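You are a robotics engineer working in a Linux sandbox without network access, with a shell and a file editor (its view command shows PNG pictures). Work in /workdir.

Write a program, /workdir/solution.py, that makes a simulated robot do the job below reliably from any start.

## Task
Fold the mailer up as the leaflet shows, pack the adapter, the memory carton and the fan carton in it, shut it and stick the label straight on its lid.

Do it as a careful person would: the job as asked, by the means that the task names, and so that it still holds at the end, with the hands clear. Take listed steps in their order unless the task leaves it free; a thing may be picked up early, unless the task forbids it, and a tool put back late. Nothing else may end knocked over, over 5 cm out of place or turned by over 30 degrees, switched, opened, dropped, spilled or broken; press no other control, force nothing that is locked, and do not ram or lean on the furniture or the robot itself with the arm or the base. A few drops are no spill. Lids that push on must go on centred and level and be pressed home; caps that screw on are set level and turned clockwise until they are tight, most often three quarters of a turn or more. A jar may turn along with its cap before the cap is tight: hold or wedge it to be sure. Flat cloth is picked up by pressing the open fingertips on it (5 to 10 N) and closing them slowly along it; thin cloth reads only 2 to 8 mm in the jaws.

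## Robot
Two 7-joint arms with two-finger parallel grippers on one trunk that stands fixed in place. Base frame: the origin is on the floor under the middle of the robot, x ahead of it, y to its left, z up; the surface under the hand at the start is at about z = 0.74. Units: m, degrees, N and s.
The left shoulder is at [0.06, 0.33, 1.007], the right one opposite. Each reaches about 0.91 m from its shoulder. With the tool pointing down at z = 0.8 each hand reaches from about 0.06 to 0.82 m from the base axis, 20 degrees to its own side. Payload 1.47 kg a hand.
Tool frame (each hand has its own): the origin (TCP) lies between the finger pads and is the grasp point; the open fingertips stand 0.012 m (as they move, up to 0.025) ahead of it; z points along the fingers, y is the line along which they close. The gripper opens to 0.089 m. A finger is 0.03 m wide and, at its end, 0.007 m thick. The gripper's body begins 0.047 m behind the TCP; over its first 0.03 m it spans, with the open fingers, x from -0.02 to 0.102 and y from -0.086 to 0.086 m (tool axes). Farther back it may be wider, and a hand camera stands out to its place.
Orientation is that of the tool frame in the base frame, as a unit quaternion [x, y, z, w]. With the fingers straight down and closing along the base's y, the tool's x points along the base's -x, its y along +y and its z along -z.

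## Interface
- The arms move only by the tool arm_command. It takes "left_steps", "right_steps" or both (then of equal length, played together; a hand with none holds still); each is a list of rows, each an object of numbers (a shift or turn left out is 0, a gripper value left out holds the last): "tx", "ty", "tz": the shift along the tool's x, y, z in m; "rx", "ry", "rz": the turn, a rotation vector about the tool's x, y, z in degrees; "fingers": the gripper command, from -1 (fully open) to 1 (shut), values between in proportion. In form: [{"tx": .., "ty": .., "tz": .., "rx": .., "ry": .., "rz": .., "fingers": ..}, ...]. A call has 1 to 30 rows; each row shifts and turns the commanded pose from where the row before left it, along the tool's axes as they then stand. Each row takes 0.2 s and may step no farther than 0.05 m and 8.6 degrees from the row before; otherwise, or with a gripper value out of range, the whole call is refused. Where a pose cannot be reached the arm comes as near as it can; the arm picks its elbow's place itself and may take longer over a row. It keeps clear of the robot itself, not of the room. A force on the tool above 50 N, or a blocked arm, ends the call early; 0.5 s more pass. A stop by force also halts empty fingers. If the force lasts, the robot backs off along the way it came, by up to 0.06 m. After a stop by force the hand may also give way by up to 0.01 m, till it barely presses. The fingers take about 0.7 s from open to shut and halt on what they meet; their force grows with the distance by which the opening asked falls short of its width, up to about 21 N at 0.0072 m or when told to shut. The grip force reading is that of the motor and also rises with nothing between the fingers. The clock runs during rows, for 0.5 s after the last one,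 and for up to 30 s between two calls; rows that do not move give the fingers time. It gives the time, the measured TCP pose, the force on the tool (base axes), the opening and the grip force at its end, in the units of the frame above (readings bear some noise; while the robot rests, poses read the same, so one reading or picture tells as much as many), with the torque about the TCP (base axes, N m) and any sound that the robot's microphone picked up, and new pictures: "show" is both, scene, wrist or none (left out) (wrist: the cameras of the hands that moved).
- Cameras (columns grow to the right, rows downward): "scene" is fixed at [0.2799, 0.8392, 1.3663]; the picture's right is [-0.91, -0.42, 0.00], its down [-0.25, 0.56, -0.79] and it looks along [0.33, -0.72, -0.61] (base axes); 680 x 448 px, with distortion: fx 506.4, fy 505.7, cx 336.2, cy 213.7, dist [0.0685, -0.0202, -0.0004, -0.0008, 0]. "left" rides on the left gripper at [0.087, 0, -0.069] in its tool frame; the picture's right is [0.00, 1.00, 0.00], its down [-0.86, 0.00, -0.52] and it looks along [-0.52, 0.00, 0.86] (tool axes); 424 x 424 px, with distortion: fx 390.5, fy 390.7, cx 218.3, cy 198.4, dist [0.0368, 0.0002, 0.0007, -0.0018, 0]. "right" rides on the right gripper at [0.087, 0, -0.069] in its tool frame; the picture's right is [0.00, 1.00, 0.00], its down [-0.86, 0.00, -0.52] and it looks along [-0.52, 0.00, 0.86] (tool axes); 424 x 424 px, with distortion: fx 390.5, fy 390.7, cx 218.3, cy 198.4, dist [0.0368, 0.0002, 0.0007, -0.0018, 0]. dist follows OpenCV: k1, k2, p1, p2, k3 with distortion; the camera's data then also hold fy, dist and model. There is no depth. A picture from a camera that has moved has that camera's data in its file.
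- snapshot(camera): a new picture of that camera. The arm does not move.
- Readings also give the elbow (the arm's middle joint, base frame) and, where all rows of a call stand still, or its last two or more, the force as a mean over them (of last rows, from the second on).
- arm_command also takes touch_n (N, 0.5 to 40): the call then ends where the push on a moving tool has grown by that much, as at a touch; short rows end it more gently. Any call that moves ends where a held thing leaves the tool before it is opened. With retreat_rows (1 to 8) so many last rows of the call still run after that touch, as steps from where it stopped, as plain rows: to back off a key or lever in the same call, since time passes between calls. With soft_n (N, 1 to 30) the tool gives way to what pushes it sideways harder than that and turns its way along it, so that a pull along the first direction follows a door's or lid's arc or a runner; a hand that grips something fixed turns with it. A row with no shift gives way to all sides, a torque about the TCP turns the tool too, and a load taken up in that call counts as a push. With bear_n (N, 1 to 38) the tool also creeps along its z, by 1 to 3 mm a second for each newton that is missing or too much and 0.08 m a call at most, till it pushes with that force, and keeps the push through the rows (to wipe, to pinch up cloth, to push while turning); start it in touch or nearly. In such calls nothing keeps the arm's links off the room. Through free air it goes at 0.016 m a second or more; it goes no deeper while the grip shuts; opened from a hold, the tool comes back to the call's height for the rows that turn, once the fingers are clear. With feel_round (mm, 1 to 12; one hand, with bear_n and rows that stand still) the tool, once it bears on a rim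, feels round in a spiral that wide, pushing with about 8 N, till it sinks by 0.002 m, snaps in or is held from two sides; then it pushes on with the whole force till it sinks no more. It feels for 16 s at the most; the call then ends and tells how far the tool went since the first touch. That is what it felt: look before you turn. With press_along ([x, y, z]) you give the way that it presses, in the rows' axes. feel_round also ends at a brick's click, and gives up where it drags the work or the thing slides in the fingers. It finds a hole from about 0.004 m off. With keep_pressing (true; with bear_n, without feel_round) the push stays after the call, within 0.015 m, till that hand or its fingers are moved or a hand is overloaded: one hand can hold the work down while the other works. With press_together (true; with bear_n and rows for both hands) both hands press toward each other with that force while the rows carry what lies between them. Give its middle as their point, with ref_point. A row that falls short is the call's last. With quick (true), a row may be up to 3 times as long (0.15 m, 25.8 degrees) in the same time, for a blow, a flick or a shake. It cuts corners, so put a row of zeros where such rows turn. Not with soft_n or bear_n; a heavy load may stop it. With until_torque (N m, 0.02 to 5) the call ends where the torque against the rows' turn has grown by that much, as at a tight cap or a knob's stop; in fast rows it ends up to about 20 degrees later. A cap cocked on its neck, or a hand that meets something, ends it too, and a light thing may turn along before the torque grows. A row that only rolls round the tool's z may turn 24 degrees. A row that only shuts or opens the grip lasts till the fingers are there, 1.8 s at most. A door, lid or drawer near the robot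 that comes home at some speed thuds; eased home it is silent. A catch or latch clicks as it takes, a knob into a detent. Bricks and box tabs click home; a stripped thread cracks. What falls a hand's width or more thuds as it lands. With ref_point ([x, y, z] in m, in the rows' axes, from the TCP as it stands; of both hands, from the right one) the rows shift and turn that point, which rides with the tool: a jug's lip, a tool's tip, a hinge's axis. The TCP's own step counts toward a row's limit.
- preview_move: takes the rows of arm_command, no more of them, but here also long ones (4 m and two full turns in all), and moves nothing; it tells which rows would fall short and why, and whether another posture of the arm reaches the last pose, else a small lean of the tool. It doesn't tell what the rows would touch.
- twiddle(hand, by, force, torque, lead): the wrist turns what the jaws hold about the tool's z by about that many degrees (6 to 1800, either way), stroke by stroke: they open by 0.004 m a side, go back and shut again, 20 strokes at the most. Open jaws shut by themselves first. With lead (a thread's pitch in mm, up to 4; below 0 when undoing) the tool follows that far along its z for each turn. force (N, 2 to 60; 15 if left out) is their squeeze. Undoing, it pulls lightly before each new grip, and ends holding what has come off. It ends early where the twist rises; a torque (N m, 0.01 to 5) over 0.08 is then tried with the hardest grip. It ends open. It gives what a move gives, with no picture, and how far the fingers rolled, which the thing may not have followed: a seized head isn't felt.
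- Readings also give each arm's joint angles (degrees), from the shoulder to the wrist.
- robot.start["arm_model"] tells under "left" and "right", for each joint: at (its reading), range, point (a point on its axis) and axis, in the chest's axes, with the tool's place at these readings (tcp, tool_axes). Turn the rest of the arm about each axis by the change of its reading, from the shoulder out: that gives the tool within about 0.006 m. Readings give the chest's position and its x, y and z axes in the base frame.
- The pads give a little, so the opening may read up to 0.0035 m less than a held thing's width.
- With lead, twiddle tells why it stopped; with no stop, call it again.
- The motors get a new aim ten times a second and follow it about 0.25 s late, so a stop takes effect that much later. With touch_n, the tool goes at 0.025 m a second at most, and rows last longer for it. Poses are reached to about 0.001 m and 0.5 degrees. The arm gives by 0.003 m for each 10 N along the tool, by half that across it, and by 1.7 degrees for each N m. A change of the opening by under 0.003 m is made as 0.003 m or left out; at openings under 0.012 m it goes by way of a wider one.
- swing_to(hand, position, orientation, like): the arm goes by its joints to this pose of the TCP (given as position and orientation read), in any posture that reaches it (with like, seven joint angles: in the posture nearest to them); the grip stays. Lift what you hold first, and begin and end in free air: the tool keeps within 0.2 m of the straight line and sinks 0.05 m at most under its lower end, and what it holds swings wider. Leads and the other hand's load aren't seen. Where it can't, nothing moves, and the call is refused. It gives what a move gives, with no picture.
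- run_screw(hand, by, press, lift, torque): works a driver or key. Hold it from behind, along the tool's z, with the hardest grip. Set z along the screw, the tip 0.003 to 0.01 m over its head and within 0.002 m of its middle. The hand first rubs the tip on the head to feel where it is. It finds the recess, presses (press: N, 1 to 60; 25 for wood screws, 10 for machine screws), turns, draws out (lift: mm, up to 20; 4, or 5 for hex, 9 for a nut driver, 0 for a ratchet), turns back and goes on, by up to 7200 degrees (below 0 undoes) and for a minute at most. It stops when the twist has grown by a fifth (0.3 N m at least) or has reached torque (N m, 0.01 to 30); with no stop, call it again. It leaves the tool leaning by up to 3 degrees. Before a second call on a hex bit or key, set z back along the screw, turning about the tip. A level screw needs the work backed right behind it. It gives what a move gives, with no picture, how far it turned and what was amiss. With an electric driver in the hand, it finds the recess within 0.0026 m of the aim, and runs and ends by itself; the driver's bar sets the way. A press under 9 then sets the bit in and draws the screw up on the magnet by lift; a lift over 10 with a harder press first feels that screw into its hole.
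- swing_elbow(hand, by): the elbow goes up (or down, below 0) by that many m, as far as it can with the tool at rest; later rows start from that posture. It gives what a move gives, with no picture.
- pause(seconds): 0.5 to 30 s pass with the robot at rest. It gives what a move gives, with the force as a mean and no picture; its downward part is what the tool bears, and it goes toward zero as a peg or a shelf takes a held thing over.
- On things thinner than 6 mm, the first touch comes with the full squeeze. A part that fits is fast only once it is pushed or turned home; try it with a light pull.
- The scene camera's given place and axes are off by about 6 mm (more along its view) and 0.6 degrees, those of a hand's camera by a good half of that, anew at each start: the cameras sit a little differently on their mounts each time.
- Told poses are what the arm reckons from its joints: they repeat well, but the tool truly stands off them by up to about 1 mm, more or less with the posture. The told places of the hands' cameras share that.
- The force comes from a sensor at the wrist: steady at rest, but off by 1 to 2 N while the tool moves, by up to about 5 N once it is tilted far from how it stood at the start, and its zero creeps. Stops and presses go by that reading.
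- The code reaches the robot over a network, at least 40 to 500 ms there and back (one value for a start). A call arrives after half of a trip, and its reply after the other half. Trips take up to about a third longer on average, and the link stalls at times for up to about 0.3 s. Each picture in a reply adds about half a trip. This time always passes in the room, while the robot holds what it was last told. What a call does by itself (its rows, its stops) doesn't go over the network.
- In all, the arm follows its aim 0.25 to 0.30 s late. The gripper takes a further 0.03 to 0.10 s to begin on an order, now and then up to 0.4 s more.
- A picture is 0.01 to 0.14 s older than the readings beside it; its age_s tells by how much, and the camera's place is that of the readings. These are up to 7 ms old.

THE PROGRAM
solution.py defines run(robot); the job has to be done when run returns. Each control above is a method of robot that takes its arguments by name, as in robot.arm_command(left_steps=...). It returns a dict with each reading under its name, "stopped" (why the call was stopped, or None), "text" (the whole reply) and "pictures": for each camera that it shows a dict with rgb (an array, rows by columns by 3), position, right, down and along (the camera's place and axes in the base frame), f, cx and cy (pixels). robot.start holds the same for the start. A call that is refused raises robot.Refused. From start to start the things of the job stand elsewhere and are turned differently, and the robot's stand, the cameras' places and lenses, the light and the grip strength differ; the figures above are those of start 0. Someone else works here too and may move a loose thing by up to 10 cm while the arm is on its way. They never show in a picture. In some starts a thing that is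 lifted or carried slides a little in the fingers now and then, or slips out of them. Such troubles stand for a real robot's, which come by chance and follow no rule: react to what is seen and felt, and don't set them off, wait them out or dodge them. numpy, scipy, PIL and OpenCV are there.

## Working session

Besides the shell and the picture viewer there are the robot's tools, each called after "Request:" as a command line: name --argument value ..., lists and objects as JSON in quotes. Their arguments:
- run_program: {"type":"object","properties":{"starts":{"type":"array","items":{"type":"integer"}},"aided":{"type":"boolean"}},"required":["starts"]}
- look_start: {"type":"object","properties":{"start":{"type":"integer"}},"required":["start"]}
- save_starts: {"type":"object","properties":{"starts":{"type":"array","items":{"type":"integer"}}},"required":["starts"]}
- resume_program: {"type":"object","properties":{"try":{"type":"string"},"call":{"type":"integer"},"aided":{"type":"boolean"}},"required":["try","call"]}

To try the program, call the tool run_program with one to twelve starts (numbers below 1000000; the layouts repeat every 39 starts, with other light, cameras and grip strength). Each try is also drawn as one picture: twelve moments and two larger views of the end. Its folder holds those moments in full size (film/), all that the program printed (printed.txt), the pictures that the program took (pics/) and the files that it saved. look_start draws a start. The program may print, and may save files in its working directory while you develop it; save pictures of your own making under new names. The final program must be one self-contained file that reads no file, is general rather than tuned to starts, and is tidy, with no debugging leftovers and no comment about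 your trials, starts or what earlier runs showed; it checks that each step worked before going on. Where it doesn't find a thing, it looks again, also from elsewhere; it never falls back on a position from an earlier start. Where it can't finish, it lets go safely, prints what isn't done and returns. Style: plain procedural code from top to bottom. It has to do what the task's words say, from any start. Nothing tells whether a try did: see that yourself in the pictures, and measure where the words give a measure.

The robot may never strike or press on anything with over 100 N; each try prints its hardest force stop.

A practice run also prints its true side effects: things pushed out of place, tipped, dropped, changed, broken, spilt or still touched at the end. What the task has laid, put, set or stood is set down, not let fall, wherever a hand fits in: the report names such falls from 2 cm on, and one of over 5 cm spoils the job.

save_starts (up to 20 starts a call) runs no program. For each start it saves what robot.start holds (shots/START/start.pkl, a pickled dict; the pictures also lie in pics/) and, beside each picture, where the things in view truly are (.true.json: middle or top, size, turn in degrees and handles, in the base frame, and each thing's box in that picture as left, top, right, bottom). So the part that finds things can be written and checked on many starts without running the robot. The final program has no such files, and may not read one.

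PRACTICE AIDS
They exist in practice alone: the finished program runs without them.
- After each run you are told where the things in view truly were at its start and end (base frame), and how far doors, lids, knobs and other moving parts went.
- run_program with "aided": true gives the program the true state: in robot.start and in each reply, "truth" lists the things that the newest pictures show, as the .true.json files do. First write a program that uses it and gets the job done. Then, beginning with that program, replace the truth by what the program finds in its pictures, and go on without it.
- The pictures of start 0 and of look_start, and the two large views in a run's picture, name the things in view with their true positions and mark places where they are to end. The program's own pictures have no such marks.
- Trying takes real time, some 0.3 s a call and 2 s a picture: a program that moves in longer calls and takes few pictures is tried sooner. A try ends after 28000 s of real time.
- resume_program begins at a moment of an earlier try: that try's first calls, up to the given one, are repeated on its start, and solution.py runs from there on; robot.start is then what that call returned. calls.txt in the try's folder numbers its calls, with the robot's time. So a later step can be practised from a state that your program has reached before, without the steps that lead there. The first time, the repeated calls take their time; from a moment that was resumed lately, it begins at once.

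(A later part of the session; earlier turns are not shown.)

```bash
cd /workdir && ./lg 30 107; cat src/c_fold.py src/e_lid.py src/f_label.py; ./mk r1.py
```

```text
--- 107_start160
c500 box [491 112] -88.3 sh0.98 
c507 fan carton 1.00 [43 -5 23] 90 err [0 0 0] 0.0
== pack c507 1.6/-0.3/97
c547 box [492 113] -88.3 sh0.99 L=1/ LLW=94/ TF=73/ 
== bend_lid c547 2.8/-0.0/93
c576 box [491 114] -88.5 sh1.00 L=-1/ RLW=94/ TF=72/ 
== bend_lid c576 1.7/-0.2/100
c603 box [495 113] -88.2 sh1.00 L=83/ 
== shut_lid c603 3.0/0.1/100
c615 label 0.86 [252 2 77] 14 err [0 0 0] 0.0
peeled [-0.3 0.3 0.7] 0.3
== lay_label c649 3.1/-0.2/100
c706 box [503 119] -86.9 sh1.00 L=82/ 
 # 1 end 
c712 label 1.00 [21 0 66] -180 err [0 0 0] 0.0
== smooth_label c714


# ---------------------------------------------------------------- Holding and moving the mailer

FRONT, BACK, LID = vec(0, -59, 1.5), vec(0, 59, 1.5), vec(0, 59, 64.3)  # points on the creases of these panels
FEEDER, TRAY = rectangle(-59, 59, -46, 96), rectangle(-56, 56, -48, 48)  # round the label and round each item

# The room that card and hands need at each stage, as boxes: left, right, front, back and height above the bench.
ROOM_FLAT = [(-235, 235, -60, 60, 0), (-150, 150, -120, 230, 0), (-80, 80, 0, 295, 0)]
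ROOM_SWEEP = [(0, 200, 180, 280, 50)]
ROOM_SIDE = {
    LEFT: [(-235, 230, -60, 60, 0), (-165, 150, -90, 125, 0), (0, 240, -75, 100, 35), (-140, 140, 0, 210, 60)],
    RIGHT: [(-110, 245, -60, 60, 0), (0, 285, -110, 155, 35), (0, 200, 0, 195, 50), (0, 385, -100, 15, 45)],
}
ROOM_BOX = [(-130, 150, -100, 90, 0)]


def fore(angle):
    """Direction of a panel that is hinged at its back and raised by this angle."""
    return vec(0, -cos(angle), sin(angle))


def aft(angle):
    """Direction of a panel that is hinged at its front and raised by this angle."""
    return vec(0, cos(angle), sin(angle))


def ahead(angle):
    """Direction of a panel that has tipped forward from upright by this angle."""
    return fore(90 - angle)


def crowding(poses, room):
    """For each pose of the mailer, a cost that grows as the tray or the feeder comes into this room round it."""
    rims = np.vstack([placed(pose, at_heights(along_outline(FEEDER if name == 'label' else TRAY, 25), 0))
                      for name, pose in state['things'].items() if name not in state['packed']])
    room, costs = np.array(room), []
    low_enough = room[:, 4] < rims[:, 2:] - BENCH[0][2]
    for origin, axes in poses:
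        points = ((rims - origin) @ axes)[:, None, :2]
        overlap = np.minimum(points - room[:, [0, 2]], room[:, [1, 3]] - points).min(2)[low_enough].max()
        costs.append(max(0, (overlap + 20) / 5) ** 2)
    return costs


def choose_station(best, room, depths=range(90, 200, 10)):
    """A pose for the mailer left of the feeder, near the best place and with this room, so deep in from the edge."""
    edge = state['edge']
    feeder = (state['things']['label'][0] - edge[0]) @ edge[1][:, 0]
    poses = [(placed(edge, vec(feeder - gap, depth + abs(turn) * (depth > 85), 0)), edge[1] @ rot(Z, turn))
             for gap in range(70, 600, 10) for depth in depths for turn in range(-21, 22, 3)]
    off = (np.array([(*origin[:2], yaw_of(axes)) for origin, axes in poses]) - (*best, -90)) / (50, 130, 7)
    return poses[np.argmin(crowding(poses, room) + (off ** 2).sum(1))]


def pin(s, t, R, opening, push):
    """Holds the mailer down at t with the fingertips."""
    t = t + R[:, 2] * shortening(opening)
    enter(s, [(t - 70 * R[:, 2], R), (t, R)], opening)
    confirm(-s)
    press(s, t, push, level=opening > 50)


def pinch(s):
    if not 1.5 < grip(s, 0) < 6:
        raise Trouble('the fingers missed the card')


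def front_ways(s, height, first):
    def at(angle):
        return 43 * s * X + FRONT + height * fore(angle), ori(-fore(angle) - 0.55 * s * X, s * X)

    t, R = at(first)
    return [(hover(s), R)], [(t - 70 * R[:, 2], R), (t, R)], [at(a) for a in span(first, 90, 4)]


def hold_front(s, height):
    """Pinches the front wall this far from its crease and stands it upright."""
    choices = [(s, height, min(90, state['angles']['front'] + more)) for more in (4, 9, 14)]
    _, down, up = front_ways(*easiest(choices, front_ways, 1.5))
    enter(s, down + up, 44)
    confirm(-s)
    path(s, down)
    pinch(s)
    path(s, up)


def carry(s, goal):
    """Slides the mailer, which this hand holds, to a new place; the other hand keeps its distance."""
    (t, R), idle = aim(s), aim(-s)
    go(s, t + 2 * Z)
    state['frame'] = goal
    if s * aim(-s)[0][0] > s * idle[0][0]:
        go(-s, *idle)
    path(s, [(t + 2 * Z, R), (t, R)], step=12, turn=3)
    go(-s, *idle)


def let_go(s, opening=30):
    grip(s, opening)
    withdraw(s)
    park(s)


# ---------------------------------------------------------------- The front and back walls

def drag_blank():
    """Slides the flat blank under two fingertips till its front wall overhangs the bench's edge."""
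    goal = choose_station((430, 0), ROOM_FLAT, range(55, 74, 6))
    for _ in range(6):
        locate()
        t, R = to_work(*goal)
        if abs(t[0]) < 15 and -14 < t[1] < 6 and abs(yaw_of(R)) < 5:
            return
        s = RIGHT if state['frame'][0][1] < 0 else LEFT
        pin(s, vec(0, 20, 3), ori(-Z, Y), 86, 10)
        if s * t[0] < -40:
            go(-s, aim(-s)[0] + t[0] * X, step=45)
        held, turn = aim(s), 1.1 * yaw_of(R) + np.clip(yaw_of(R), -2, 2)
        halfway = t / 2 + np.clip(6 * abs(turn) - np.linalg.norm(t), 0, 50) * Y  # it turns only while it slides
        moves = [(halfway, rot(Z, turn / 2)), (t + 8 * unit(t - halfway), rot(Z, turn))]
        path(s, [(placed(move, held[0]), move[1] @ held[1]) for move in moves], step=10, turn=2.5, bear_n=10)
        state['aim'][s], state['frame'] = measured(s), goal
        withdraw(s)
        park(s)
    raise Trouble('the blank does not slide to the edge')


def crease_ways(s, lean, goal):
    """Ways to lift the front wall from below, tip the base over, fold the front wall and slide to the goal."""
    side = 45 * s * X

    def tool(angle):
        return ori(-fore(angle) + lean * s * X, -s * X)

    def under(angle):
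        edge = side + BACK + 180.5 * fore(angle)
        return edge - fore(55) * (12 + angle / 3 + shortening(50)) + 25 * fore(145), tool(55)

    def pinched(base, wall):
        return side + BACK + 118 * fore(base) + 30 * fore(wall), tool(wall)

    lift = [shifted(under(-0.5), by) for by in ([0, -20, 120], [0, -20, 0], 0)]
    lift += [under(a) for a in span(0, 46, 3)] + [pinched(55, 55)]
    over = [pinched(a, a) for a in span(55, 95, 5)]
    fold = [pinched(a, max(a, 70)) for a in span(95, 0, 5)]
    fold += [pinched(0, a) for a in np.r_[span(70, 130, 5), span(130, 69, 7)]]
    t, R = to_work(placed(goal, fold[-1][0]), goal[1] @ fold[-1][1])
    return lift, over, fold, [(t, R), (t - 70 * R[:, 2], R)]


def crease_walls():
    """Lifts the base by the overhanging front wall to crease the back wall, then folds the front wall."""
    if state['angles'].get('front', 0) > 45:
        return
    drag_blank()
    goal = choose_station((490, 0), ROOM_SIDE[LEFT], range(90, 150, 10))
    s, lean, _ = easiest([(s, lean, goal) for lean in (0, 0.25) for s in HAND], crease_ways, 0.3)
    lift, over, fold, inward = crease_ways(s, lean, goal)
    pin(-s, vec(-20 * s, 90, 8), ori(vec(0.75 * s, -0.27, -1), Y), 0, 25)
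    enter(s, lift + over + fold + inward, 50)
    path(s, lift, step=20)
    pinch(s)
    path(s, over)
    withdraw(-s, 220)
    park(-s)
    path(s, fold)
    carry(s, goal)
    let_go(s, 40)
    state['angles'].update(front=66, back=36)
    check_creases({'front': 45, 'back': 20})


def pressing_back(s, angle, far=54):
    """The pose that presses on the outside of the back wall or the lid, this far from the base."""
    near = np.interp(far, [54, 180], [0, 20]) - np.interp(angle, [125, 150], [0, 22])
    R = leaning(s, np.interp(far, [54, 180], [12, 45]), near, Y)
    return 30 * s * X + BACK + far * aft(angle) + 1.5 * aft(angle - 90) + 16 * R[:, 0], R


def overbend_ways(s):
    """Ways to sweep the lid up from below and to slide down it to the back wall."""
    def lifting(angle):
        return 60 * s * X + BACK + 206 * aft(angle), leaning(s, 50, 35, aft(35))

    first = state['angles']['back'] - 18
    sweep = [shifted(lifting(first), by) for by in ([90 * s, 0, 130], [50 * s, 0, 25], 0)]
    sweep += [lifting(a) for a in span(first, 116, 4)]
    return sweep, [pressing_back(s, 124, far) for far in span(190, 54, 10)]


def overbend_back():
    """Sweeps the lid forward from behind, then presses the back wall well over, so that it stays upright."""
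    cramped = {LEFT: 0, RIGHT: crowding([state['frame']], ROOM_SWEEP)[0]}
    s = min(HAND, key=lambda s: posture_for(s, sum(overbend_ways(s), []))[0] + cramped[s])
    sweep, slide = overbend_ways(s)
    pin(-s, vec(-205 * s, 0, 3), ori(-Z, -s * X), 70, 16)
    enter(s, sweep + slide + [pressing_back(s, 170)], 0)
    path(s, sweep)
    path(s, slide)
    for deep in (166, 171, 175):
        path(s, [pressing_back(s, a) for a in (135, 150, deep)], step=6)
        pause(2)
    path(s, [pressing_back(s, a) for a in (150, 135, 120)] + [(vec(60 * s, 85, 75), leaning(s, 40, 0, Y))], step=12)
    go(s, vec(220 * s, 100, 200))
    park(s)
    withdraw(-s)
    park(-s)
    state['angles'].update({'front': 60, 'back': 88, ('back ear', LEFT): -34, ('back ear', RIGHT): -34})
    check_creases({'front': 35, 'back': 88, ('back ear', LEFT): -70, ('back ear', RIGHT): -70})


# ---------------------------------------------------------------- The side walls

def ear_ways(s, end):
    """Ways to turn an ear in till it is nearly flat to its wall and to let it spring back; end is 1 at the back."""
    def at(angle):
        out = np.interp(angle, [60, 160], [30, 15]) if end > 0 else 20
        near = np.interp(angle, [5, 45, 70], [0, 20, 30]) if end > 0 else 0
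        R = leaning(s, out, near, s * X)
        along, n = vec(s * cos(angle), -end * sin(angle), 0), vec(s * sin(angle), end * cos(angle), 0)
        return vec(90 * s, 60 * end, 21) + np.interp(angle, [0, 60], [41, 36]) * along + standoff(n, R) * n, R

    outside = shifted(at(0), [-8 * s, 57, 0] if end > 0 else -14 * Y)
    sweep = [shifted(outside, [30 * s, 0, 170]), outside, at(0)] + [at(a) for a in span(0, 160, 6)]
    return sweep, [at(a) for a in span(160, 70, 10)] + [shifted(at(70), [20 * s, -20 * (end > 0), 110])]


def fold_ears(s):
    """Turns both ears of a side in. On the first side it then pushes the back wall upright again by its lid."""
    places = ((180, 0, 130), (180, 135, 130), (120, 135, 125), (120, 90, 125)) if s == LEFT else ()
    behind = [(vec(s * x, y, z), leaning(s, 25, 10, s * X)) for x, y, z in places]
    enter(s, sum(ear_ways(s, 1) + ear_ways(s, -1), []) + behind, 0)
    for end, ear in ((1, ('back ear', s)), (-1, ('front ear', s))):
        if state['angles'].get(ear, 0) < 75:
            sweep, back = ear_ways(s, end)
            path(s, sweep[:2])
            if path(s, sweep[2:], touch_n=20):
                raise Trouble('an ear has caught on the fingers')
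            pause(3)
            path(s, back[:-1])
            path(s, back[-1:])
            state['angles'][ear] = 90
    if behind:
        path(s, behind)
        go(s, vec(120 * s, 76, 125), step=3)
        go(s, vec(120 * s, 100, 125), step=8)
        go(s, vec(180 * s, 100, 200))
    park(s)


def roll_ways(s, first):
    """Ways to get under a side wall that stands at this angle, to raise it and to roll its inner wall over."""
    def turned(angle):
        return vec(s * cos(angle), 0, sin(angle))

    def raising(angle):
        R, n = leaning(s, np.interp(angle, [50, 90], [48, 35]), 22, Y), turned(max(angle, 40) - 90)
        return vec(93.2 * s, -20, 1.5) + 137 * turned(angle) - 24 * turned(max(angle, 40)) + standoff(n, R) * n, R

    def rolling(angle):
        R, n = leaning(s, np.interp(angle, [0, 60], [35, 0]), 22, Y), turned(angle)
        crease = vec(93.2 * s, -20, 64.6) + 6.8 * turned(90 + angle / 2)
        point = crease + np.interp(angle, [85, 155], [41, 55]) * turned(90 + angle)
        if angle <= 50:
            return point + standoff(n, R) * n, R, 0
        # From here on one finger leads the inner wall round while the other backs the outer wall.
        leading = point + (1.5 + 16 * abs(n @ R[:, 0]) + 3.25 * abs(n[0])) * n
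        opening = (91.5 + np.interp(angle, [90, 130], [14, 0]) - s * leading[0]) * min(1, (angle - 50) / 30)
        return above(leading, 19) + (opening / 2 + 3.25) * s * X + shortening(opening) * R[:, 2], R, opening

    start, R = raising(first)
    beside = vec(243 * s, *start[1:])
    under = [(beside + 130 * Z, R), (beside + 9 * Z, R), (start + 20 * s * X, R), (start, R)]
    return under, [raising(a) for a in span(first, 90, 4)], [rolling(a) for a in span(0, 180, 5)]


def roll_side(s):
    """Raises a side wall, rolls the inner wall over the ears and squeezes its tabs home.

    The other hand holds the mailer, and tips it over its far end so that the fingers get under the wall.
    """
    far_end, first = (227, 31) if s == LEFT else (95, 21)
    held = aim(-s)
    under, up, over = roll_ways(s, first)
    enter(s, under + up + over, 0)
    go(s, *under[1])
    go(-s, *hinged(held, -far_end * s * X, Y, -13 * s), turn=3)
    path(s, under[2:], step=15)
    go(-s, *held, turn=3)
    if np.linalg.norm(tip(-s) - held[0]) > 4:
        raise Trouble('the side wall has caught on the fingers')
    path(s, up)
    path(s, over, step=5)
    for _ in range(5):
        if 4 < grip(s, 0) < 11:
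            DBG.setdefault('cf', []).append('w%.1f' % width(s))  #D
            break
        grip(s, 22)
    else:
        raise Trouble('the tabs do not go into their slots')
    grip(s, 30)
    go(s, vec(88 * s, -20, 88))
    grip(s, 0)
    go(s, vec(88 * s, -20, 60), touch_n=14)
    park(s)


def fold_side(s):
    """Folds the ears of one side in and locks the side wall over them, while the other hand holds the front wall."""
    hold_front(-s, 33)
    if state['angles'].get(('outer', s), 0) < 78:
        carry(-s, choose_station((490, -50 * s), ROOM_SIDE[s]))
        confirm(s, front=90, back=92)
        fold_ears(s)
        roll_side(s)
        state['angles'].update({name: 90 for name in ('front', 'back', ('outer', s), ('top', s), ('inner', s))}, lid=0)
    if s == RIGHT:
        carry(-s, choose_station((500, 20), ROOM_BOX))
    let_go(-s)
    check_creases({('outer', s): 78, ('top', s): 45, 'lid': -20})


# ---------------------------------------------------------------- The lid

def bend_flap(s, first):
    """Pinches the end of the tuck flap, which stands at this angle, and rolls it well over."""
    crease = LID + [64 * s, 0, 114.7]
    way = [(crease + 42 * ahead(a), ori(-s * X, -ahead(a))) for a in np.r_[first, span(first, 130, 6)]]
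    enter(s, [shifted(way[0], 70 * s * X)] + way, 50)
    go(s, *way[0])
    pinch(s)
    path(s, way)
    pause(3)
    path(s, way[:-11:-1])
    grip(s, 24)
    go(s, aim(s)[0] + 100 * s * X)
    park(s)


def bend_wing(s):
    """Pushes a wing round with one finger and squeezes it toward the lid, which the other finger backs."""
    R = leaning(s, 70, 0, Z)

    def at(angle):
        along, n = vec(s * cos(angle), -sin(angle), 0), vec(s * sin(angle), cos(angle), 0)
        pad = vec(82 * s, 59, 126) + 36 * along + (1.5 + 16 * abs(n @ R[:, 0])) * n
        pad += np.interp(angle, [0, 45, 90], [12.5, 7, 0]) * Y
        opening = max(0, np.interp(angle, [60, 100], [66, 60.5]) - pad[1])
        return pad + opening / 2 * Y + shortening(opening) * R[:, 2], R, opening

    behind = shifted(at(0), 25 * Y)
    way = [shifted(behind, [70 * s, 0, 50]), behind, at(0)] + [at(a) for a in span(0, 166, 5)]
    enter(s, way, 0)
    path(s, way)
    pause(3)
    path(s, [at(a) for a in span(166, 75, 10)])
    go(s, aim(s)[0] + [70 * s, 0, 30])
    park(s)


def bend_lid(s):
    """Bends a wing of the upright lid inward, and the tuck flap if that is still straight."""
    hold_front(-s, 43)
    if state['angles'].get('flap', 0) < 55:
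        bend_flap(s, state['angles'].get('flap', 0))
        state['angles']['flap'] = 74
    bend_wing(s)
    state['angles']['wing', s] = 92
    let_go(-s)
    check_creases({'lid': -20, 'flap': 55, ('wing', s): 75})


def shut_ways(s, camera):
    """Ways to tip the lid forward, to tuck its flap in and to press it down, with the camera outward (1) or inward."""
    leg = 26  # how far from the flap's crease the fingers bear

    def at(lid, tilt, opening):
        R = ori(ahead(180 + tilt), camera * s * X)
        rear = (25 - 5 * camera) * s * X + LID + (114.7 - leg) * ahead(lid) + 1.5 * ahead(lid - 90)
        return rear + opening / 2 * ahead(90 + tilt) + shortening(opening) * R[:, 2], R, opening

    def pinching(lid, flap):
        return at(lid, lid + flap / 2 - 90, 2 * leg * cos(flap / 2) + 3 * sin(flap / 2) - 1)

    tipping = [shifted(at(0, 0, 88), [0, 12, z]) for z in (90, 10)] + [at(a, 0, 88) for a in span(0, 50, 4)]
    tipping += [at(50, 0, 68)] + [pinching(50, a) for a in span(80, 118, 4)]
    tucking = [pinching(a, np.interp(a, [66, 76], [118, 108])) for a in span(50, 76, 3)]
    pressing = [at(77, 33, 44), at(80, 15, 50)] + [at(a, 0, 56) for a in span(80, 89, 3)]
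    return tipping, tucking, pressing


def shut_lid():
    """Straddles the lid's front fold, pinches the flap in behind the front wall and presses the lid home."""
    s, camera = easiest([(s, camera) for s in HAND for camera in (1, -1)], shut_ways)
    tipping, tucking, pressing = shut_ways(s, camera)
    pin(-s, vec(-94 * s, -39, 67), leaning(-s, 22, 0, -s * X), 14, 18)
    enter(s, tipping + tucking + pressing, 88)
    path(s, tipping)
    withdraw(-s, 90)
    park(-s)
    path(s, tucking)
    path(s, pressing, touch_n=20)
    go(s, aim(s)[0] - 10 * Z, touch_n=12)
    pause(2)
    go(s, aim(s)[0] + 50 * Z, step=10)
    park(s)
    state['angles'].update(lid=90, flap=90)
    check_creases({'lid': 76})


# ---------------------------------------------------------------- The label, with the right hand

LABEL_AT = vec(20, 0, 66)   # where the leaflet shows it


def corner_hold(corner, slant, camera):
    """The pose, from the middle of the flat label, of fingers that hold one of its front corners."""
    t = vec(corner * (38 - slant / 10), -31 - 14 * abs(sin(slant)), 0)
    return t, ori(rot(Z, corner * slant) @ Y, camera * X)


def peel_ways(label, hold):
    """Ways to the hold, to peel the label off from that side and to lift it."""
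    def at(angle):
        return hinged(hold, -15 * Y, X, -angle)

    side = np.sign(hold[0][0])
    peeled = hinged(at(3), 17 * side * X, Y, -12 * side)
    ways = ([shifted(at(20), by) for by in ([0, -30, 110], [0, -30, 3], [0, 0, -2])],
            [at(20), at(12), at(3)] + [shifted(peeled, z * Z) for z in (0, 5, 10)],
            [shifted(at(25), 120 * Z)])
    return [[(placed(label, t), label[1] @ R) for t, R in way] for way in ways]


def lay_ways(hold):
    """Ways to set the label's far edge on the lid and lower the rest, and to draw away."""
    R = rot(X, -25) @ hold[1]
    way = [(LABEL_AT + hinged(hold, 45 * Y, X, -a)[0], R) for a in span(60, 9, 4)]
    return [shifted(way[0], 60 * Z)] + way, [shifted(way[-1], by - 40 * R[:, 2]) for by in (5 * Z, vec(110, 0, 150))]


def choose_hold(label):
    """The hold with which the arm peels and lays the label most easily and keeps clear of the box."""
    def cost(choice):
        hold, outward = corner_hold(*choice), choice[0] * choice[1]
        down, peel, lift = peel_ways(label, hold)
        arm = placed(peel[2], np.array([(55, 0, -110)] + [(0, 0, -z) for z in range(60, 340, 20)]))
        gap = np.linalg.norm(np.maximum(0, abs(arm[:, :2]) - [96, 61]), axis=1).min()
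        return (posture_for(RIGHT, down + peel + lift + sum(lay_ways(hold), []))[0]
                + max(outward / 20, -outward / 8) + max(0, (80 - gap) / 8) ** 2)

    choices = [(corner, slant, camera) for corner in (1, -1) for slant in (0, -25, 25, 50) for camera in (1, -1)]
    return corner_hold(*min(choices, key=cost))


def peel_label():
    """Takes the label off its feeder. Returns the hold."""
    label = to_work(*find_thing('label'))
    hold = choose_hold(label)
    down, peel, lift = peel_ways(label, hold)
    enter(RIGHT, down + peel + lift + sum(lay_ways(hold), []), 24, down[0][0] + 60 * Z)
    path(RIGHT, down, step=20)
    grip(RIGHT, 0)
    path(RIGHT, peel[:2], step=3, turn=4)
    for pose in peel[2:]:  # the glue lets go slowly
        go(RIGHT, *pose, step=3, turn=4)
        pause(1)
    log('peeled', tip(1) - aim(1)[0], '%.1f' % width(1))  #D
    if np.linalg.norm(tip(RIGHT) - aim(RIGHT)[0]) > 3 or width(RIGHT) < EMPTY:
        raise Trouble('the label does not come off its feeder')
    path(RIGHT, lift, laden=True)
    return hold


def dab(s, x, y):
    """Presses on one spot of the label."""
    go(s, LABEL_AT + [x, y, 12], step=15)
    if not go(s, LABEL_AT + [x, y, -14], touch_n=5):
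        raise Trouble('the fingers felt no lid under the label')
    go(s, aim(s)[0] + 14 * Z)


def lay_label():
    """Lays the label on the lid; the left hand holds its far edge while the right one draws away from the glue."""
    if state['labelled']:
        return
    go(LEFT, vec(-330, 30, HIGH_UP), step=45)
    lay, away = lay_ways(peel_label())
    try:
        confirm(LEFT)
    except Trouble:
        locate(hands=[LEFT])
    go(RIGHT, *lay[0], step=20, laden=True)
    path(RIGHT, lay, step=8)
    state['labelled'] = True
    t, R = LABEL_AT + 27 * Y, leaning(LEFT, 22, -8, Y)
    enter(LEFT, [(t - 70 * R[:, 2], R), (t, R)], 0, vec(-200, 60, HIGH_UP))
    dab(LEFT, -20, 30)
    dab(LEFT, 30, 30)
    press(LEFT, t, 11)
    go(RIGHT, aim(RIGHT)[0] + [0, 2, 5], opening=12)
    go(RIGHT, *away[0], step=2)
    withdraw(LEFT)
    park(LEFT)
    go(RIGHT, *away[1])


def smooth_label():
    """Presses the label down all over, and checks that it lies straight and that the lid is still shut."""
    R = leaning(RIGHT, 22, -8, Y)
    enter(RIGHT, [(LABEL_AT - 70 * R[:, 2], R), (LABEL_AT, R)], 0)
    for y in (30, 0, -30):
        for x in (-5, -25, -47, 15, 37):
            dab(RIGHT, x, y)
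    park(RIGHT)
    check_creases({'lid': 76})
    pic, = look(RIGHT, [LABEL_AT + [0, -20, 300]], LABEL_AT)
    truth('end', 1, ('right',))  #D
    _, guess = search_thing('stuck label', pic, placed(state['frame'], LABEL_AT), 40)
    score, pose = fit_thing('stuck label', [pic], guess)
    report_thing('label', score, pose, pic, 1)  #D
    park(RIGHT)
    if score < MATCH or abs((yaw_of(to_work(*pose)[1]) + 90) % 180 - 90) > 5:
        raise Trouble('the label does not lie straight on the lid')
```

Request:
run_program --starts '[161,162,163,164,166,167]'

```text
start 161: the program ran to its end; ended at 1201 s after 655 calls; force stops 0; side effects: none; picture: runs/108_start161/film.png
truly, at the start (base frame, m): mailer middle [0.549, 0.051, 0.741], turned -118.0 degrees; adapter middle [0.714, 0.374, 0.758], turned -82.0 degrees; mailer inside top [0.553, 0.049, 0.743], turned -118.0 degrees; memory carton middle [0.638, 0.364, 0.754], turned -82.0 degrees; fan carton middle [0.558, 0.353, 0.755], turned -82.0 degrees; label middle [0.666, -0.316, 0.815], turned -84.0 degrees; mailer right inner wall middle [0.458, -0.121, 0.741], turned to 0.0 degrees (shut 90.0, open 0.0); mailer right wall top middle [0.474, -0.09, 0.741], turned to 0.0 degrees (shut 90.0, open 0.0); mailer right outer wall middle [0.491, -0.059, 0.741], turned to -0.0 degrees (shut 90.0, open 0.0); mailer right front ear middle [0.416, -0.01, 0.741], turned to -0.0 degrees (shut 90.0, open 0.0); mailer right back ear middle [0.574, -0.094, 0.741], turned to 0.0 degrees (shut 90.0, open 0.0); mailer front wall middle [0.47, 0.093, 0.741], turned to 0.0 degrees (shut 90.0, open 0.0); mailer back wall middle [0.63, 0.008, 0.741], turned to -0.0 degrees (shut 90.0, open 0.0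); mailer right lid wing middle [0.659, -0.127, 0.741], turned to 0.0 degrees (shut 90.0, open 0.0); mailer lid middle [0.708, -0.033, 0.741], turned to -0.0 degrees (shut 90.0, open 0.0); mailer left front ear middle [0.525, 0.195, 0.741], turned to -0.0 degrees (shut 90.0, open 0.0)
truly, at the end (base frame, m): label middle [0.517, 0.007, 0.804], turned -89.0 degrees; mailer right wall top middle [0.518, -0.061, 0.805], turned to 84.7 degrees (shut 90.0, open 0.0); mailer left wall top middle [0.515, 0.119, 0.804], turned to 92.8 degrees (shut 90.0, open 0.0); mailer right outer wall middle [0.518, -0.065, 0.773], turned to 89.6 degrees (shut 90.0, open 0.0); mailer right lid wing middle [0.519, -0.052, 0.779], turned to 94.2 degrees (shut 90.0, open 0.0); mailer right inner wall middle [0.518, -0.058, 0.774], turned to 94.6 degrees (shut 90.0, open 0.0); mailer left lid wing middle [0.516, 0.11, 0.779], turned to 92.1 degrees (shut 90.0, open 0.0); mailer left outer wall middle [0.515, 0.122, 0.773], turned to 89.6 degrees (shut 90.0, open 0.0); mailer lid middle [0.518, 0.029, 0.802], turned to 91.5 degrees (shut 90.0, open 0.0); mailer front wall middle [0.458, 0.028, 0.773], turned to 89.4 degrees (shut 90.0, open 0.0); mailer tuck flap middle [0.461, 0.028, 0.772], turned to 88.1 degrees (shut 90.0, open 0.0); label feeder middle [0.703, -0.312, 0.777], turned -84.0 degrees; mailer back wall middle [0.575, 0.03, 0.773], turned to 90.8 degrees (shut 90.0, open 0.0); grey work tray middle [0.632, 0.363, 0.744], turned -82.0 degrees
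truly, parts that move: mailer right inner wall turns from 90 (shut) to 0 (open) degrees: 0 at the start, 0 to 110.4 on the way, 94.6 at the end; mailer right wall top turns from 90 (shut) to 0 (open) degrees: 0 at the start, -0.1 to 99.1 on the way, 84.7 at the end; mailer right outer wall turns from 90 (shut) to 0 (open) degrees: -0 at the start, -0.1 to 90.4 on the way, 89.6 at the end; mailer right front ear turns from 90 (shut) to 0 (open) degrees: -0 at the start, -1.5 to 154.9 on the way, 89.5 at the end; mailer right back ear turns from 90 (shut) to 0 (open) degrees: 0 at the start, -70 to 158.7 on the way, 89.5 at the end; mailer front wall turns from 90 (shut) to 0 (open) degrees: 0 at the start, 0 to 125.4 on the way, 89.4 at the end; mailer back wall turns from 90 (shut) to 0 (open) degrees: -0 at the start, -0 to 160.1 on the way, 90.8 at the end; mailer right lid wing turns from 90 (shut) to 0 (open) degrees: 0 at the start, 0 to 163.6 on the way, 94.2 at the end
The mailer is folded, packed, shut and labelled.

start 162: the program ran to its end; ended at 1167 s after 677 calls; force stops 0; side effects: none; picture: runs/108_start162/film.png
truly, at the start (base frame, m): mailer middle [0.421, 0.153, 0.741], turned -80.0 degrees; adapter middle [0.408, 0.443, 0.758], turned 98.0 degrees; mailer inside top [0.424, 0.154, 0.743], turned -80.0 degrees; memory carton middle [0.483, 0.454, 0.754], turned 98.0 degrees; fan carton middle [0.564, 0.465, 0.755], turned 98.0 degrees; label middle [0.695, -0.173, 0.815], turned -103.0 degrees; mailer right front ear middle [0.352, 0.023, 0.741], turned to -0.0 degrees (shut 90.0, open 0.0); mailer right outer wall middle [0.442, 0.03, 0.741], turned to -0.0 degrees (shut 90.0, open 0.0); mailer right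 wall top middle [0.448, -0.005, 0.741], turned to 0.0 degrees (shut 90.0, open 0.0); mailer right inner wall middle [0.454, -0.038, 0.741], turned to 0.0 degrees (shut 90.0, open 0.0); mailer front wall middle [0.332, 0.138, 0.741], turned to -0.0 degrees (shut 90.0, open 0.0); mailer right back ear middle [0.528, 0.054, 0.741], turned to 0.0 degrees (shut 90.0, open 0.0); grey work tray middle [0.489, 0.454, 0.744], turned 98.0 degrees; mailer back wall middle [0.51, 0.168, 0.741], turned to -0.0 degrees (shut 90.0, open 0.0); mailer left inner wall middle [0.388, 0.344, 0.741], turned to 0.0 degrees (shut 90.0, open 0.0); mailer left wall top middle [0.393, 0.311, 0.741], turned to 0.0 degrees (shut 90.0, open 0.0)
truly, at the end (base frame, m): label middle [0.512, 0.004, 0.804], turned -88.0 degrees; mailer right wall top middle [0.515, -0.065, 0.805], turned to 87.9 degrees (shut 90.0, open 0.0); mailer left wall top middle [0.508, 0.115, 0.804], turned to 93.1 degrees (shut 90.0, open 0.0); mailer right outer wall middle [0.515, -0.068, 0.773], turned to 89.6 degrees (shut 90.0, open 0.0); mailer right lid wing middle [0.515, -0.055, 0.779], turned to 95.2 degrees (shut 90.0, open 0.0); mailer right inner wall middle [0.515, -0.061, 0.774], turned to 91.5 degrees (shut 90.0, open 0.0); mailer left lid wing middle [0.509, 0.106, 0.779], turned to 92.2 degrees (shut 90.0, open 0.0); mailer left outer wall middle [0.508, 0.119, 0.773], turned to 89.6 degrees (shut 90.0, open 0.0); mailer left inner wall middle [0.508, 0.111, 0.773], turned to 86.3 degrees (shut 90.0, open 0.0); mailer lid middle [0.512, 0.025, 0.802], turned to 91.5 degrees (shut 90.0, open 0.0); mailer front wall middle [0.452, 0.023, 0.773], turned to 89.4 degrees (shut 90.0, open 0.0); mailer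 tuck flap middle [0.455, 0.023, 0.772], turned to 88.1 degrees (shut 90.0, open 0.0); blue plug middle [0.503, -0.432, 0.744], turned 10.0 degrees; red plug middle [0.549, -0.423, 0.745], turned 10.0 degrees; mailer back wall middle [0.57, 0.027, 0.773], turned to 90.8 degrees (shut 90.0, open 0.0); label feeder middle [0.731, -0.182, 0.777], turned -103.0 degrees
truly, parts that move: mailer right front ear turns from 90 (shut) to 0 (open) degrees: -0 at the start, -1.4 to 154.6 on the way, 89.5 at the end; mailer right outer wall turns from 90 (shut) to 0 (open) degrees: -0 at the start, -0.3 to 90.4 on the way, 89.6 at the end; mailer right wall top turns from 90 (shut) to 0 (open) degrees: 0 at the start, -0.1 to 99.2 on the way, 87.9 at the end; mailer right inner wall turns from 90 (shut) to 0 (open) degrees: 0 at the start, 0 to 109.1 on the way, 91.5 at the end; mailer front wall turns from 90 (shut) to 0 (open) degrees: -0 at the start, -0 to 125.2 on the way, 89.4 at the end; mailer right back ear turns from 90 (shut) to 0 (open) degrees: 0 at the start, -70.9 to 158.9 on the way, 89.5 at the end; mailer back wall turns from 90 (shut) to 0 (open) degrees: -0 at the start, -0 to 160.3 on the way, 90.8 at the end; mailer left inner wall turns from 90 (shut) to 0 (open) degrees: 0 at the start, 0 to 101.9 on the way, 86.3 at the end
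The mailer is folded, packed, shut and labelled.

start 163: the program ran to its end; ended at 1106 s after 695 calls; force stops 0; side effects: none; picture: runs/108_start163/film.png
truly, at the start (base frame, m): mailer middle [0.584, 0.012, 0.741], turned -89.0 degrees; adapter middle [0.697, 0.35, 0.758], turned 105.0 degrees; mailer inside top [0.588, 0.013, 0.743], turned -89.0 degrees; memory carton middle [0.77, 0.37, 0.754], turned 105.0 degrees; fan carton middle [0.848, 0.391, 0.755], turned 105.0 degrees; label middle [0.737, -0.265, 0.815], turned -72.0 degrees; mailer right front ear middle [0.496, -0.105, 0.741], turned to -0.0 degrees (shut 90.0, open 0.0); mailer front wall middle [0.493, 0.011, 0.741], turned to -0.0 degrees (shut 90.0, open 0.0); mailer left inner wall middle [0.581, 0.207, 0.741], turned to 0.0 degrees (shut 90.0, open 0.0); mailer right outer wall middle [0.585, -0.113, 0.741], turned to -0.0 degrees (shut 90.0, open 0.0); mailer right wall top middle [0.585, -0.147, 0.741], turned to 0.0 degrees (shut 90.0, open 0.0); mailer left front ear middle [0.493, 0.128, 0.741], turned to -0.0 degrees (shut 90.0, open 0.0); mailer left wall top middle [0.582, 0.172, 0.741], turned to 0.0 degrees (shut 90.0, open 0.0); mailer right inner wall middle [0.586, -0.182, 0.741], turned to 0.0 degrees (shut 90.0, open 0.0); mailer left outer wall middle [0.582, 0.137, 0.741], turned to -0.0 degrees (shut 90.0, open 0.0); mailer right back ear middle [0.674, -0.103, 0.741], turned to 0.0 degrees (shut 90.0, open 0.0)
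truly, at the end (base frame, m): label middle [0.573, 0.006, 0.804], turned -89.0 degrees; mailer right wall top middle [0.576, -0.063, 0.805], turned to 87.8 degrees (shut 90.0, open 0.0); mailer left wall top middle [0.573, 0.118, 0.805], turned to 87.0 degrees (shut 90.0, open 0.0); mailer right outer wall middle [0.576, -0.066, 0.773], turned to 89.6 degrees (shut 90.0, open 0.0); mailer right lid wing middle [0.576, -0.053, 0.779], turned to 93.6 degrees (shut 90.0, open 0.0); mailer right inner wall middle [0.575, -0.059, 0.774], turned to 91.6 degrees (shut 90.0, open 0.0); mailer left outer wall middle [0.573, 0.121, 0.773], turned to 89.6 degrees (shut 90.0, open 0.0); mailer left lid wing middle [0.574, 0.108, 0.779], turned to 93.0 degrees (shut 90.0, open 0.0); mailer lid middle [0.575, 0.028, 0.802], turned to 91.5 degrees (shut 90.0, open 0.0); mailer front wall middle [0.515, 0.027, 0.773], turned to 89.4 degrees (shut 90.0, open 0.0); mailer tuck flap middle [0.518, 0.027, 0.772], turned to 88.1 degrees (shut 90.0, open 0.0); label feeder middle [0.772, -0.254, 0.777], turned -72.0 degrees; mailer back wall middle [0.633, 0.028, 0.773], turned to 90.8 degrees (shut 90.0, open 0.0); blue plug middle [0.525, -0.507, 0.744], turned 0.0 degrees; red plug middle [0.572, -0.507, 0.745], turned 0.0 degrees; grey work tray middle [0.776, 0.371, 0.744], turned 105.0 degrees
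truly, parts that move: mailer right front ear turns from 90 (shut) to 0 (open) degrees: -0 at the start, -1.5 to 154.4 on the way, 89.5 at the end; mailer front wall turns from 90 (shut) to 0 (open) degrees: -0 at the start, -0 to 125.2 on the way, 89.4 at the end; mailer left inner wall turns from 90 (shut) to 0 (open) degrees: 0 at the start, 0 to 108.6 on the way, 92.3 at the end; mailer right outer wall turns from 90 (shut) to 0 (open) degrees: -0 at the start, -0.4 to 90.4 on the way, 89.6 at the end; mailer right wall top turns from 90 (shut) to 0 (open) degrees: 0 at the start, -0.1 to 99.5 on the way, 87.8 at the end; mailer left front ear turns from 90 (shut) to 0 (open) degrees: -0 at the start, -1.4 to 159.5 on the way, 89.5 at the end; mailer left wall top turns from 90 (shut) to 0 (open) degrees: 0 at the start, 0 to 99.6 on the way, 87 at the end; mailer right inner wall turns from 90 (shut) to 0 (open) degrees: 0 at the start, 0 to 109.8 on the way, 91.6 at the end
The mailer is folded, packed, shut and labelled.

start 164: the program ran to its end; ended at 1025 s after 631 calls; force stops 0; side effects: none; picture: runs/108_start164/film.png
truly, at the start (base frame, m): mailer middle [0.554, 0.133, 0.741], turned -71.0 degrees; adapter middle [0.607, 0.432, 0.758], turned -88.0 degrees; mailer inside top [0.558, 0.134, 0.743], turned -71.0 degrees; memory carton middle [0.531, 0.429, 0.754], turned -88.0 degrees; fan carton middle [0.45, 0.425, 0.755], turned -88.0 degrees; label middle [0.732, -0.088, 0.815], turned -85.0 degrees; grey work tray middle [0.525, 0.428, 0.744], turned -88.0 degrees; mailer left inner wall middle [0.493, 0.317, 0.741], turned to 0.0 degrees (shut 90.0, open 0.0); mailer right front ear middle [0.507, -0.005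, 0.741], turned to -0.0 degrees (shut 90.0, open 0.0); mailer left wall top middle [0.504, 0.285, 0.741], turned to 0.0 degrees (shut 90.0, open 0.0); mailer front wall middle [0.469, 0.105, 0.741], turned to 0.0 degrees (shut 90.0, open 0.0); mailer left outer wall middle [0.515, 0.252, 0.741], turned to -0.0 degrees (shut 90.0, open 0.0); mailer right outer wall middle [0.594, 0.015, 0.741], turned to -0.0 degrees (shut 90.0, open 0.0); mailer right wall top middle [0.605, -0.018, 0.741], turned to 0.0 degrees (shut 90.0, open 0.0); mailer left front ear middle [0.433, 0.215, 0.741], turned to -0.0 degrees (shut 90.0, open 0.0); mailer left back ear middle [0.602, 0.272, 0.741], turned to 0.0 degrees (shut 90.0, open 0.0)
truly, at the end (base frame, m): label middle [0.539, 0.027, 0.804], turned -91.0 degrees; mailer right wall top middle [0.536, -0.043, 0.805], turned to 89.8 degrees (shut 90.0, open 0.0); mailer left wall top middle [0.538, 0.138, 0.805], turned to 87.3 degrees (shut 90.0, open 0.0); mailer right outer wall middle [0.536, -0.046, 0.773], turned to 89.6 degrees (shut 90.0, open 0.0); mailer right lid wing middle [0.537, -0.032, 0.779], turned to 95.7 degrees (shut 90.0, open 0.0); mailer right inner wall middle [0.536, -0.039, 0.774], turned to 89.5 degrees (shut 90.0, open 0.0); mailer left lid wing middle [0.539, 0.128, 0.779], turned to 93.2 degrees (shut 90.0, open 0.0); mailer left outer wall middle [0.538, 0.141, 0.773], turned to 89.6 degrees (shut 90.0, open 0.0); mailer left inner wall middle [0.538, 0.134, 0.774], turned to 92.1 degrees (shut 90.0, open 0.0); mailer lid middle [0.538, 0.047, 0.802], turned to 91.5 degrees (shut 90.0, open 0.0); mailer front wall middle [0.478, 0.048, 0.773], turned to 89.4 degrees (shut 90.0, open 0.0);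 mailer tuck flap middle [0.481, 0.048, 0.772], turned to 88.1 degrees (shut 90.0, open 0.0); grey work tray middle [0.525, 0.428, 0.744], turned -88.0 degrees; mailer back wall middle [0.596, 0.047, 0.773], turned to 90.8 degrees (shut 90.0, open 0.0); blue plug middle [0.571, -0.441, 0.744], turned 12.0 degrees; red plug middle [0.617, -0.431, 0.745], turned 12.0 degrees
truly, parts that move: mailer left inner wall turns from 90 (shut) to 0 (open) degrees: 0 at the start, 0 to 104.8 on the way, 92.1 at the end; mailer right front ear turns from 90 (shut) to 0 (open) degrees: -0 at the start, -1.5 to 156.5 on the way, 89.5 at the end; mailer left wall top turns from 90 (shut) to 0 (open) degrees: 0 at the start, 0 to 98.9 on the way, 87.3 at the end; mailer front wall turns from 90 (shut) to 0 (open) degrees: 0 at the start, 0 to 125.3 on the way, 89.4 at the end; mailer left outer wall turns from 90 (shut) to 0 (open) degrees: -0 at the start, -0 to 90 on the way, 89.6 at the end; mailer right outer wall turns from 90 (shut) to 0 (open) degrees: -0 at the start, -0.9 to 90.4 on the way, 89.6 at the end; mailer right wall top turns from 90 (shut) to 0 (open) degrees: 0 at the start, -0.1 to 99 on the way, 89.8 at the end; mailer left front ear turns from 90 (shut) to 0 (open) degrees: -0 at the start, -1.4 to 158.8 on the way, 89.5 at the end
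The mailer is folded, packed, shut and labelled.

start 166: the program ran to its end; ended at 1090 s after 651 calls; force stops 0; side effects: none; picture: runs/108_start166/film.png
truly, at the start (base frame, m): mailer middle [0.546, -0.138, 0.741], turned -115.0 degrees; adapter middle [0.531, 0.211, 0.758], turned 90.0 degrees; mailer inside top [0.55, -0.14, 0.743], turned -115.0 degrees; memory carton middle [0.607, 0.21, 0.754], turned 90.0 degrees; fan carton middle [0.688, 0.21, 0.755], turned 90.0 degrees; label middle [0.613, -0.419, 0.815], turned -115.0 degrees; mailer right front ear middle [0.416, -0.206, 0.741], turned to -0.0 degrees (shut 90.0, open 0.0); mailer right outer wall middle [0.494, -0.252, 0.741], turned to -0.0 degrees (shut 90.0, open 0.0); mailer right wall top middle [0.479, -0.283, 0.741], turned to 0.0 degrees (shut 90.0, open 0.0); mailer front wall middle [0.464, -0.1, 0.741], turned to 0.0 degrees (shut 90.0, open 0.0); mailer right inner wall middle [0.465, -0.315, 0.741], turned to 0.0 degrees (shut 90.0, open 0.0); grey work tray middle [0.613, 0.21, 0.744], turned 90.0 degrees; mailer left front ear middle [0.514, 0.005, 0.741], turned to -0.0 degrees (shut 90.0, open 0.0); mailer right back ear middle [0.578, -0.281, 0.741], turned to 0.0 degrees (shut 90.0, open 0.0); mailer back wall middle [0.628, -0.176, 0.741], turned to -0.0 degrees (shut 90.0, open 0.0); mailer left inner wall middle [0.628, 0.038, 0.741], turned to 0.0 degrees (shut 90.0, open 0.0)
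truly, at the end (base frame, m): label middle [0.513, -0.011, 0.804], turned -87.0 degrees; mailer right wall top middle [0.516, -0.08, 0.805], turned to 87.0 degrees (shut 90.0, open 0.0); mailer left wall top middle [0.507, 0.101, 0.804], turned to 91.4 degrees (shut 90.0, open 0.0); mailer right outer wall middle [0.517, -0.083, 0.773], turned to 89.6 degrees (shut 90.0, open 0.0); mailer right lid wing middle [0.517, -0.069, 0.779], turned to 94.9 degrees (shut 90.0, open 0.0); mailer right inner wall middle [0.516, -0.076, 0.774], turned to 92.4 degrees (shut 90.0, open 0.0); mailer left lid wing middle [0.508, 0.092, 0.779], turned to 91.4 degrees (shut 90.0, open 0.0); mailer left outer wall middle [0.507, 0.104, 0.773], turned to 89.6 degrees (shut 90.0, open 0.0); mailer lid middle [0.512, 0.011, 0.802], turned to 91.5 degrees (shut 90.0, open 0.0); mailer front wall middle [0.452, 0.007, 0.773], turned to 89.4 degrees (shut 90.0, open 0.0); mailer tuck flap middle [0.455, 0.008, 0.772], turned to 88.1 degrees (shut 90.0, open 0.0); grey work tray middle [0.613, 0.21, 0.744], turned 90.0 degrees; mailer back wall middle [0.57, 0.014, 0.773], turned to 90.8 degrees (shut 90.0, open 0.0); label feeder middle [0.646, -0.435, 0.777], turned -116.0 degrees
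truly, parts that move: mailer right front ear turns from 90 (shut) to 0 (open) degrees: -0 at the start, -1.4 to 154.5 on the way, 89.5 at the end; mailer right outer wall turns from 90 (shut) to 0 (open) degrees: -0 at the start, -0 to 90.4 on the way, 89.6 at the end; mailer right wall top turns from 90 (shut) to 0 (open) degrees: 0 at the start, 0 to 99.5 on the way, 87 at the end; mailer front wall turns from 90 (shut) to 0 (open) degrees: 0 at the start, 0 to 125 on the way, 89.4 at the end; mailer right inner wall turns from 90 (shut) to 0 (open) degrees: 0 at the start, 0 to 109.4 on the way, 92.4 at the end; mailer left front ear turns from 90 (shut) to 0 (open) degrees: -0 at the start, -1.5 to 157.7 on the way, 89.5 at the end; mailer right back ear turns from 90 (shut) to 0 (open) degrees: 0 at the start, -68 to 158.3 on the way, 89.5 at the end; mailer back wall turns from 90 (shut) to 0 (open) degrees: -0 at the start, -0 to 159.9 on the way, 90.8 at the end
The mailer is folded, packed, shut and labelled.

start 167: the program ran to its end; ended at 1058 s after 635 calls; force stops 0; side effects: none; picture: runs/108_start167/film.png
truly, at the start (base frame, m): mailer middle [0.48, 0.011, 0.741], turned -96.0 degrees; adapter middle [0.737, 0.413, 0.758], turned -10.0 degrees; mailer inside top [0.484, 0.01, 0.743], turned -96.0 degrees; memory carton middle [0.724, 0.338, 0.754], turned -10.0 degrees; fan carton middle [0.71, 0.258, 0.755], turned -10.0 degrees; label middle [0.677, -0.213, 0.815], turned -123.0 degrees; mailer right front ear middle [0.38, -0.096, 0.741], turned to -0.0 degrees (shut 90.0, open 0.0); mailer front wall middle [0.39, 0.02, 0.741], turned to -0.0 degrees (shut 90.0, open 0.0); mailer right outer wall middle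 [0.468, -0.114, 0.741], turned to -0.0 degrees (shut 90.0, open 0.0); mailer right wall top middle [0.464, -0.148, 0.741], turned to 0.0 degrees (shut 90.0, open 0.0); mailer right inner wall middle [0.461, -0.182, 0.741], turned to 0.0 degrees (shut 90.0, open 0.0); mailer right back ear middle [0.557, -0.114, 0.741], turned to 0.0 degrees (shut 90.0, open 0.0); mailer back wall middle [0.57, 0.002, 0.741], turned to -0.0 degrees (shut 90.0, open 0.0); mailer left front ear middle [0.403, 0.135, 0.741], turned to -0.0 degrees (shut 90.0, open 0.0); mailer left outer wall middle [0.493, 0.135, 0.741], turned to -0.0 degrees (shut 90.0, open 0.0); mailer left wall top middle [0.496, 0.17, 0.741], turned to 0.0 degrees (shut 90.0, open 0.0)
truly, at the end (base frame, m): label middle [0.516, 0.007, 0.804], turned -90.0 degrees; mailer right wall top middle [0.516, -0.065, 0.805], turned to 88.7 degrees (shut 90.0, open 0.0); mailer left wall top middle [0.514, 0.115, 0.805], turned to 87.6 degrees (shut 90.0, open 0.0); mailer right outer wall middle [0.516, -0.068, 0.773], turned to 89.6 degrees (shut 90.0, open 0.0); mailer right lid wing middle [0.517, -0.055, 0.779], turned to 95.3 degrees (shut 90.0, open 0.0); mailer right inner wall middle [0.516, -0.061, 0.774], turned to 90.6 degrees (shut 90.0, open 0.0); mailer left lid wing middle [0.515, 0.106, 0.779], turned to 92.3 degrees (shut 90.0, open 0.0); mailer left outer wall middle [0.514, 0.119, 0.773], turned to 89.6 degrees (shut 90.0, open 0.0); mailer lid middle [0.516, 0.025, 0.802], turned to 91.5 degrees (shut 90.0, open 0.0); mailer front wall middle [0.456, 0.025, 0.773], turned to 89.4 degrees (shut 90.0, open 0.0); mailer tuck flap middle [0.459, 0.025, 0.772], turned to 88.1 degrees (shut 90.0, open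 0.0); label feeder middle [0.708, -0.233, 0.777], turned -123.0 degrees; mailer back wall middle [0.574, 0.026, 0.773], turned to 90.8 degrees (shut 90.0, open 0.0); grey work tray middle [0.723, 0.332, 0.744], turned -10.0 degrees; blue plug middle [0.441, -0.525, 0.744], turned -1.0 degrees; red plug middle [0.488, -0.525, 0.745], turned -1.0 degrees
truly, parts that move: mailer right front ear turns from 90 (shut) to 0 (open) degrees: -0 at the start, -1.4 to 155.3 on the way, 89.5 at the end; mailer front wall turns from 90 (shut) to 0 (open) degrees: -0 at the start, -0 to 125.4 on the way, 89.4 at the end; mailer right outer wall turns from 90 (shut) to 0 (open) degrees: -0 at the start, -0.5 to 90.4 on the way, 89.6 at the end; mailer right wall top turns from 90 (shut) to 0 (open) degrees: 0 at the start, -0.1 to 99.5 on the way, 88.7 at the end; mailer right inner wall turns from 90 (shut) to 0 (open) degrees: 0 at the start, 0 to 109.3 on the way, 90.6 at the end; mailer right back ear turns from 90 (shut) to 0 (open) degrees: 0 at the start, -70.1 to 159.5 on the way, 89.5 at the end; mailer back wall turns from 90 (shut) to 0 (open) degrees: -0 at the start, -0 to 160.2 on the way, 90.8 at the end; mailer left front ear turns from 90 (shut) to 0 (open) degrees: -0 at the start, -1.4 to 158.2 on the way, 89.5 at the end
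The mailer is folded, packed, shut and labelled.
```

```bash
cd /workdir; ./lg 16 108 'TROUBLE|STOP|GAVE|SHORT|refused|thud|peeled|label [01]|enter|pre|press|^set'; ./lg 80 105_start171 . | sed -n 8,32p
```

```text
--- 108_start161
set [-27.3 0.9 16.3] [-28 0 14.2] 44.1 16.3
peeled [0.4 -0.2 0.2] 0.4
c653 label 1.00 [21 0 66] -180 err [0 0 0] 0.0
--- 108_start162
enter 1 cost 7.6 [28 -20 -10 127 28 64 100]
TROUBLE c406 a thing slipped out of the fingers pack bring path 0.3/-0.4/97
refused 531
peeled [-0.1 0.4 0.4] 0.4
c675 label 1.00 [19 1 66] 179 err [0 0 0] 0.0
--- 108_start163
TROUBLE c222 the side wall has caught on the fingers fold_side roll_side 1.3/0.7/96 1.9/0.1/99
set [14.6 -0.1 9.7] [14.7 0 7.6] 39.6 10.4
refused 515
peeled [-0.3 -0.2 -0.4] 0.4
c693 label 1.00 [22 -2 66] -180 err [0 0 0] 0.0
--- 108_start164
peeled [-0.1 0.4 -0.3] 0.3
c629 label 1.00 [20 1 66] -180 err [0 0 0] 0.0
--- 108_start166
set [-27.7 -0.2 17.1] [-28 0 14.2] 44.2 16.8
set [14.3 -0.1 12.5] [14.1 0 7.6] 39.7 10.9
peeled [1.7 0.4 0.2] 0.3
c649 label 1.00 [20 1 66] 179 err [0 0 0] 0.0
--- 108_start167
enter 1 cost 7.8 [27 -16 -9 124 29 64 98]
peeled [0.2 -0.1 -0.9] 0.4
c633 label 1.00 [18 0 66] 180 err [0 0 0] 0.0
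 c123 l [36 -50 -8] e [0 3 0] F [-1 3 13] w87.2 
c135 box [359 111] -70.2 sh0.98 
c157 box [354 102] -83.4 sh0.98 
c188 box [440 138] -92.9 sh0.96 BW=37/ FW=65/ 
== crease_walls c188 1.4/-0.3/95 0.7/-0.2/96 0.5/-0.0/97
c224 box [447 139] -94.1 sh0.95 BW=99/ FW=54/ LBE=-39/ RBE=-40/ 
== overbend_back c224 0.7/-0.1/96
enter 1 cost 8.7 [93 -34 -35 131 136 -43 -15]
TROUBLE c239 an ear has caught on the fingers fold_side fold_ears 0.2/0.1/93 0.2/0.1/93
 # 1 trouble 
c257 box [463 194] -77.5 sh0.97 BW=98/ FW=66/ 
 c300 l [-89 -20 72] F [1 -1 2] w0.0 click, click
c314 box [468 204] -90.0 sh0.97 L=2/ LOW=90/ LWT=91/ 
== fold_side c314 0.7/0.1/96 0.9/0.0/96 w9.2
 c352 r [87 -19 72] F [2 0 2] w0.0 click, click
c370 box [493 116] -89.8 sh0.99 L=2/ ROW=90/ RWT=91/ 
== fold_side c370 1.0/-0.1/96 1.6/0.1/91 w9.2
c381 adapter 0.87 [-345 -184 29] -143 err [0 0 0] 0.0
c405 box [494 117] -89.8 sh0.98 
c412 adapter 0.99 [-50 -1 29] 90 err [0 0 0] 0.0
== pack c412 0.2/-0.1/98
set [14.6 -1.1 16.2] [14 0 7.6] 39.6 10.9
c448 box [494 117] -89.7 sh0.97 
c455 memory carton 1.00 [-8 -1 21] 90 err [0 0 0] 0.0
== pack c455 0.4/-0.2/98
```

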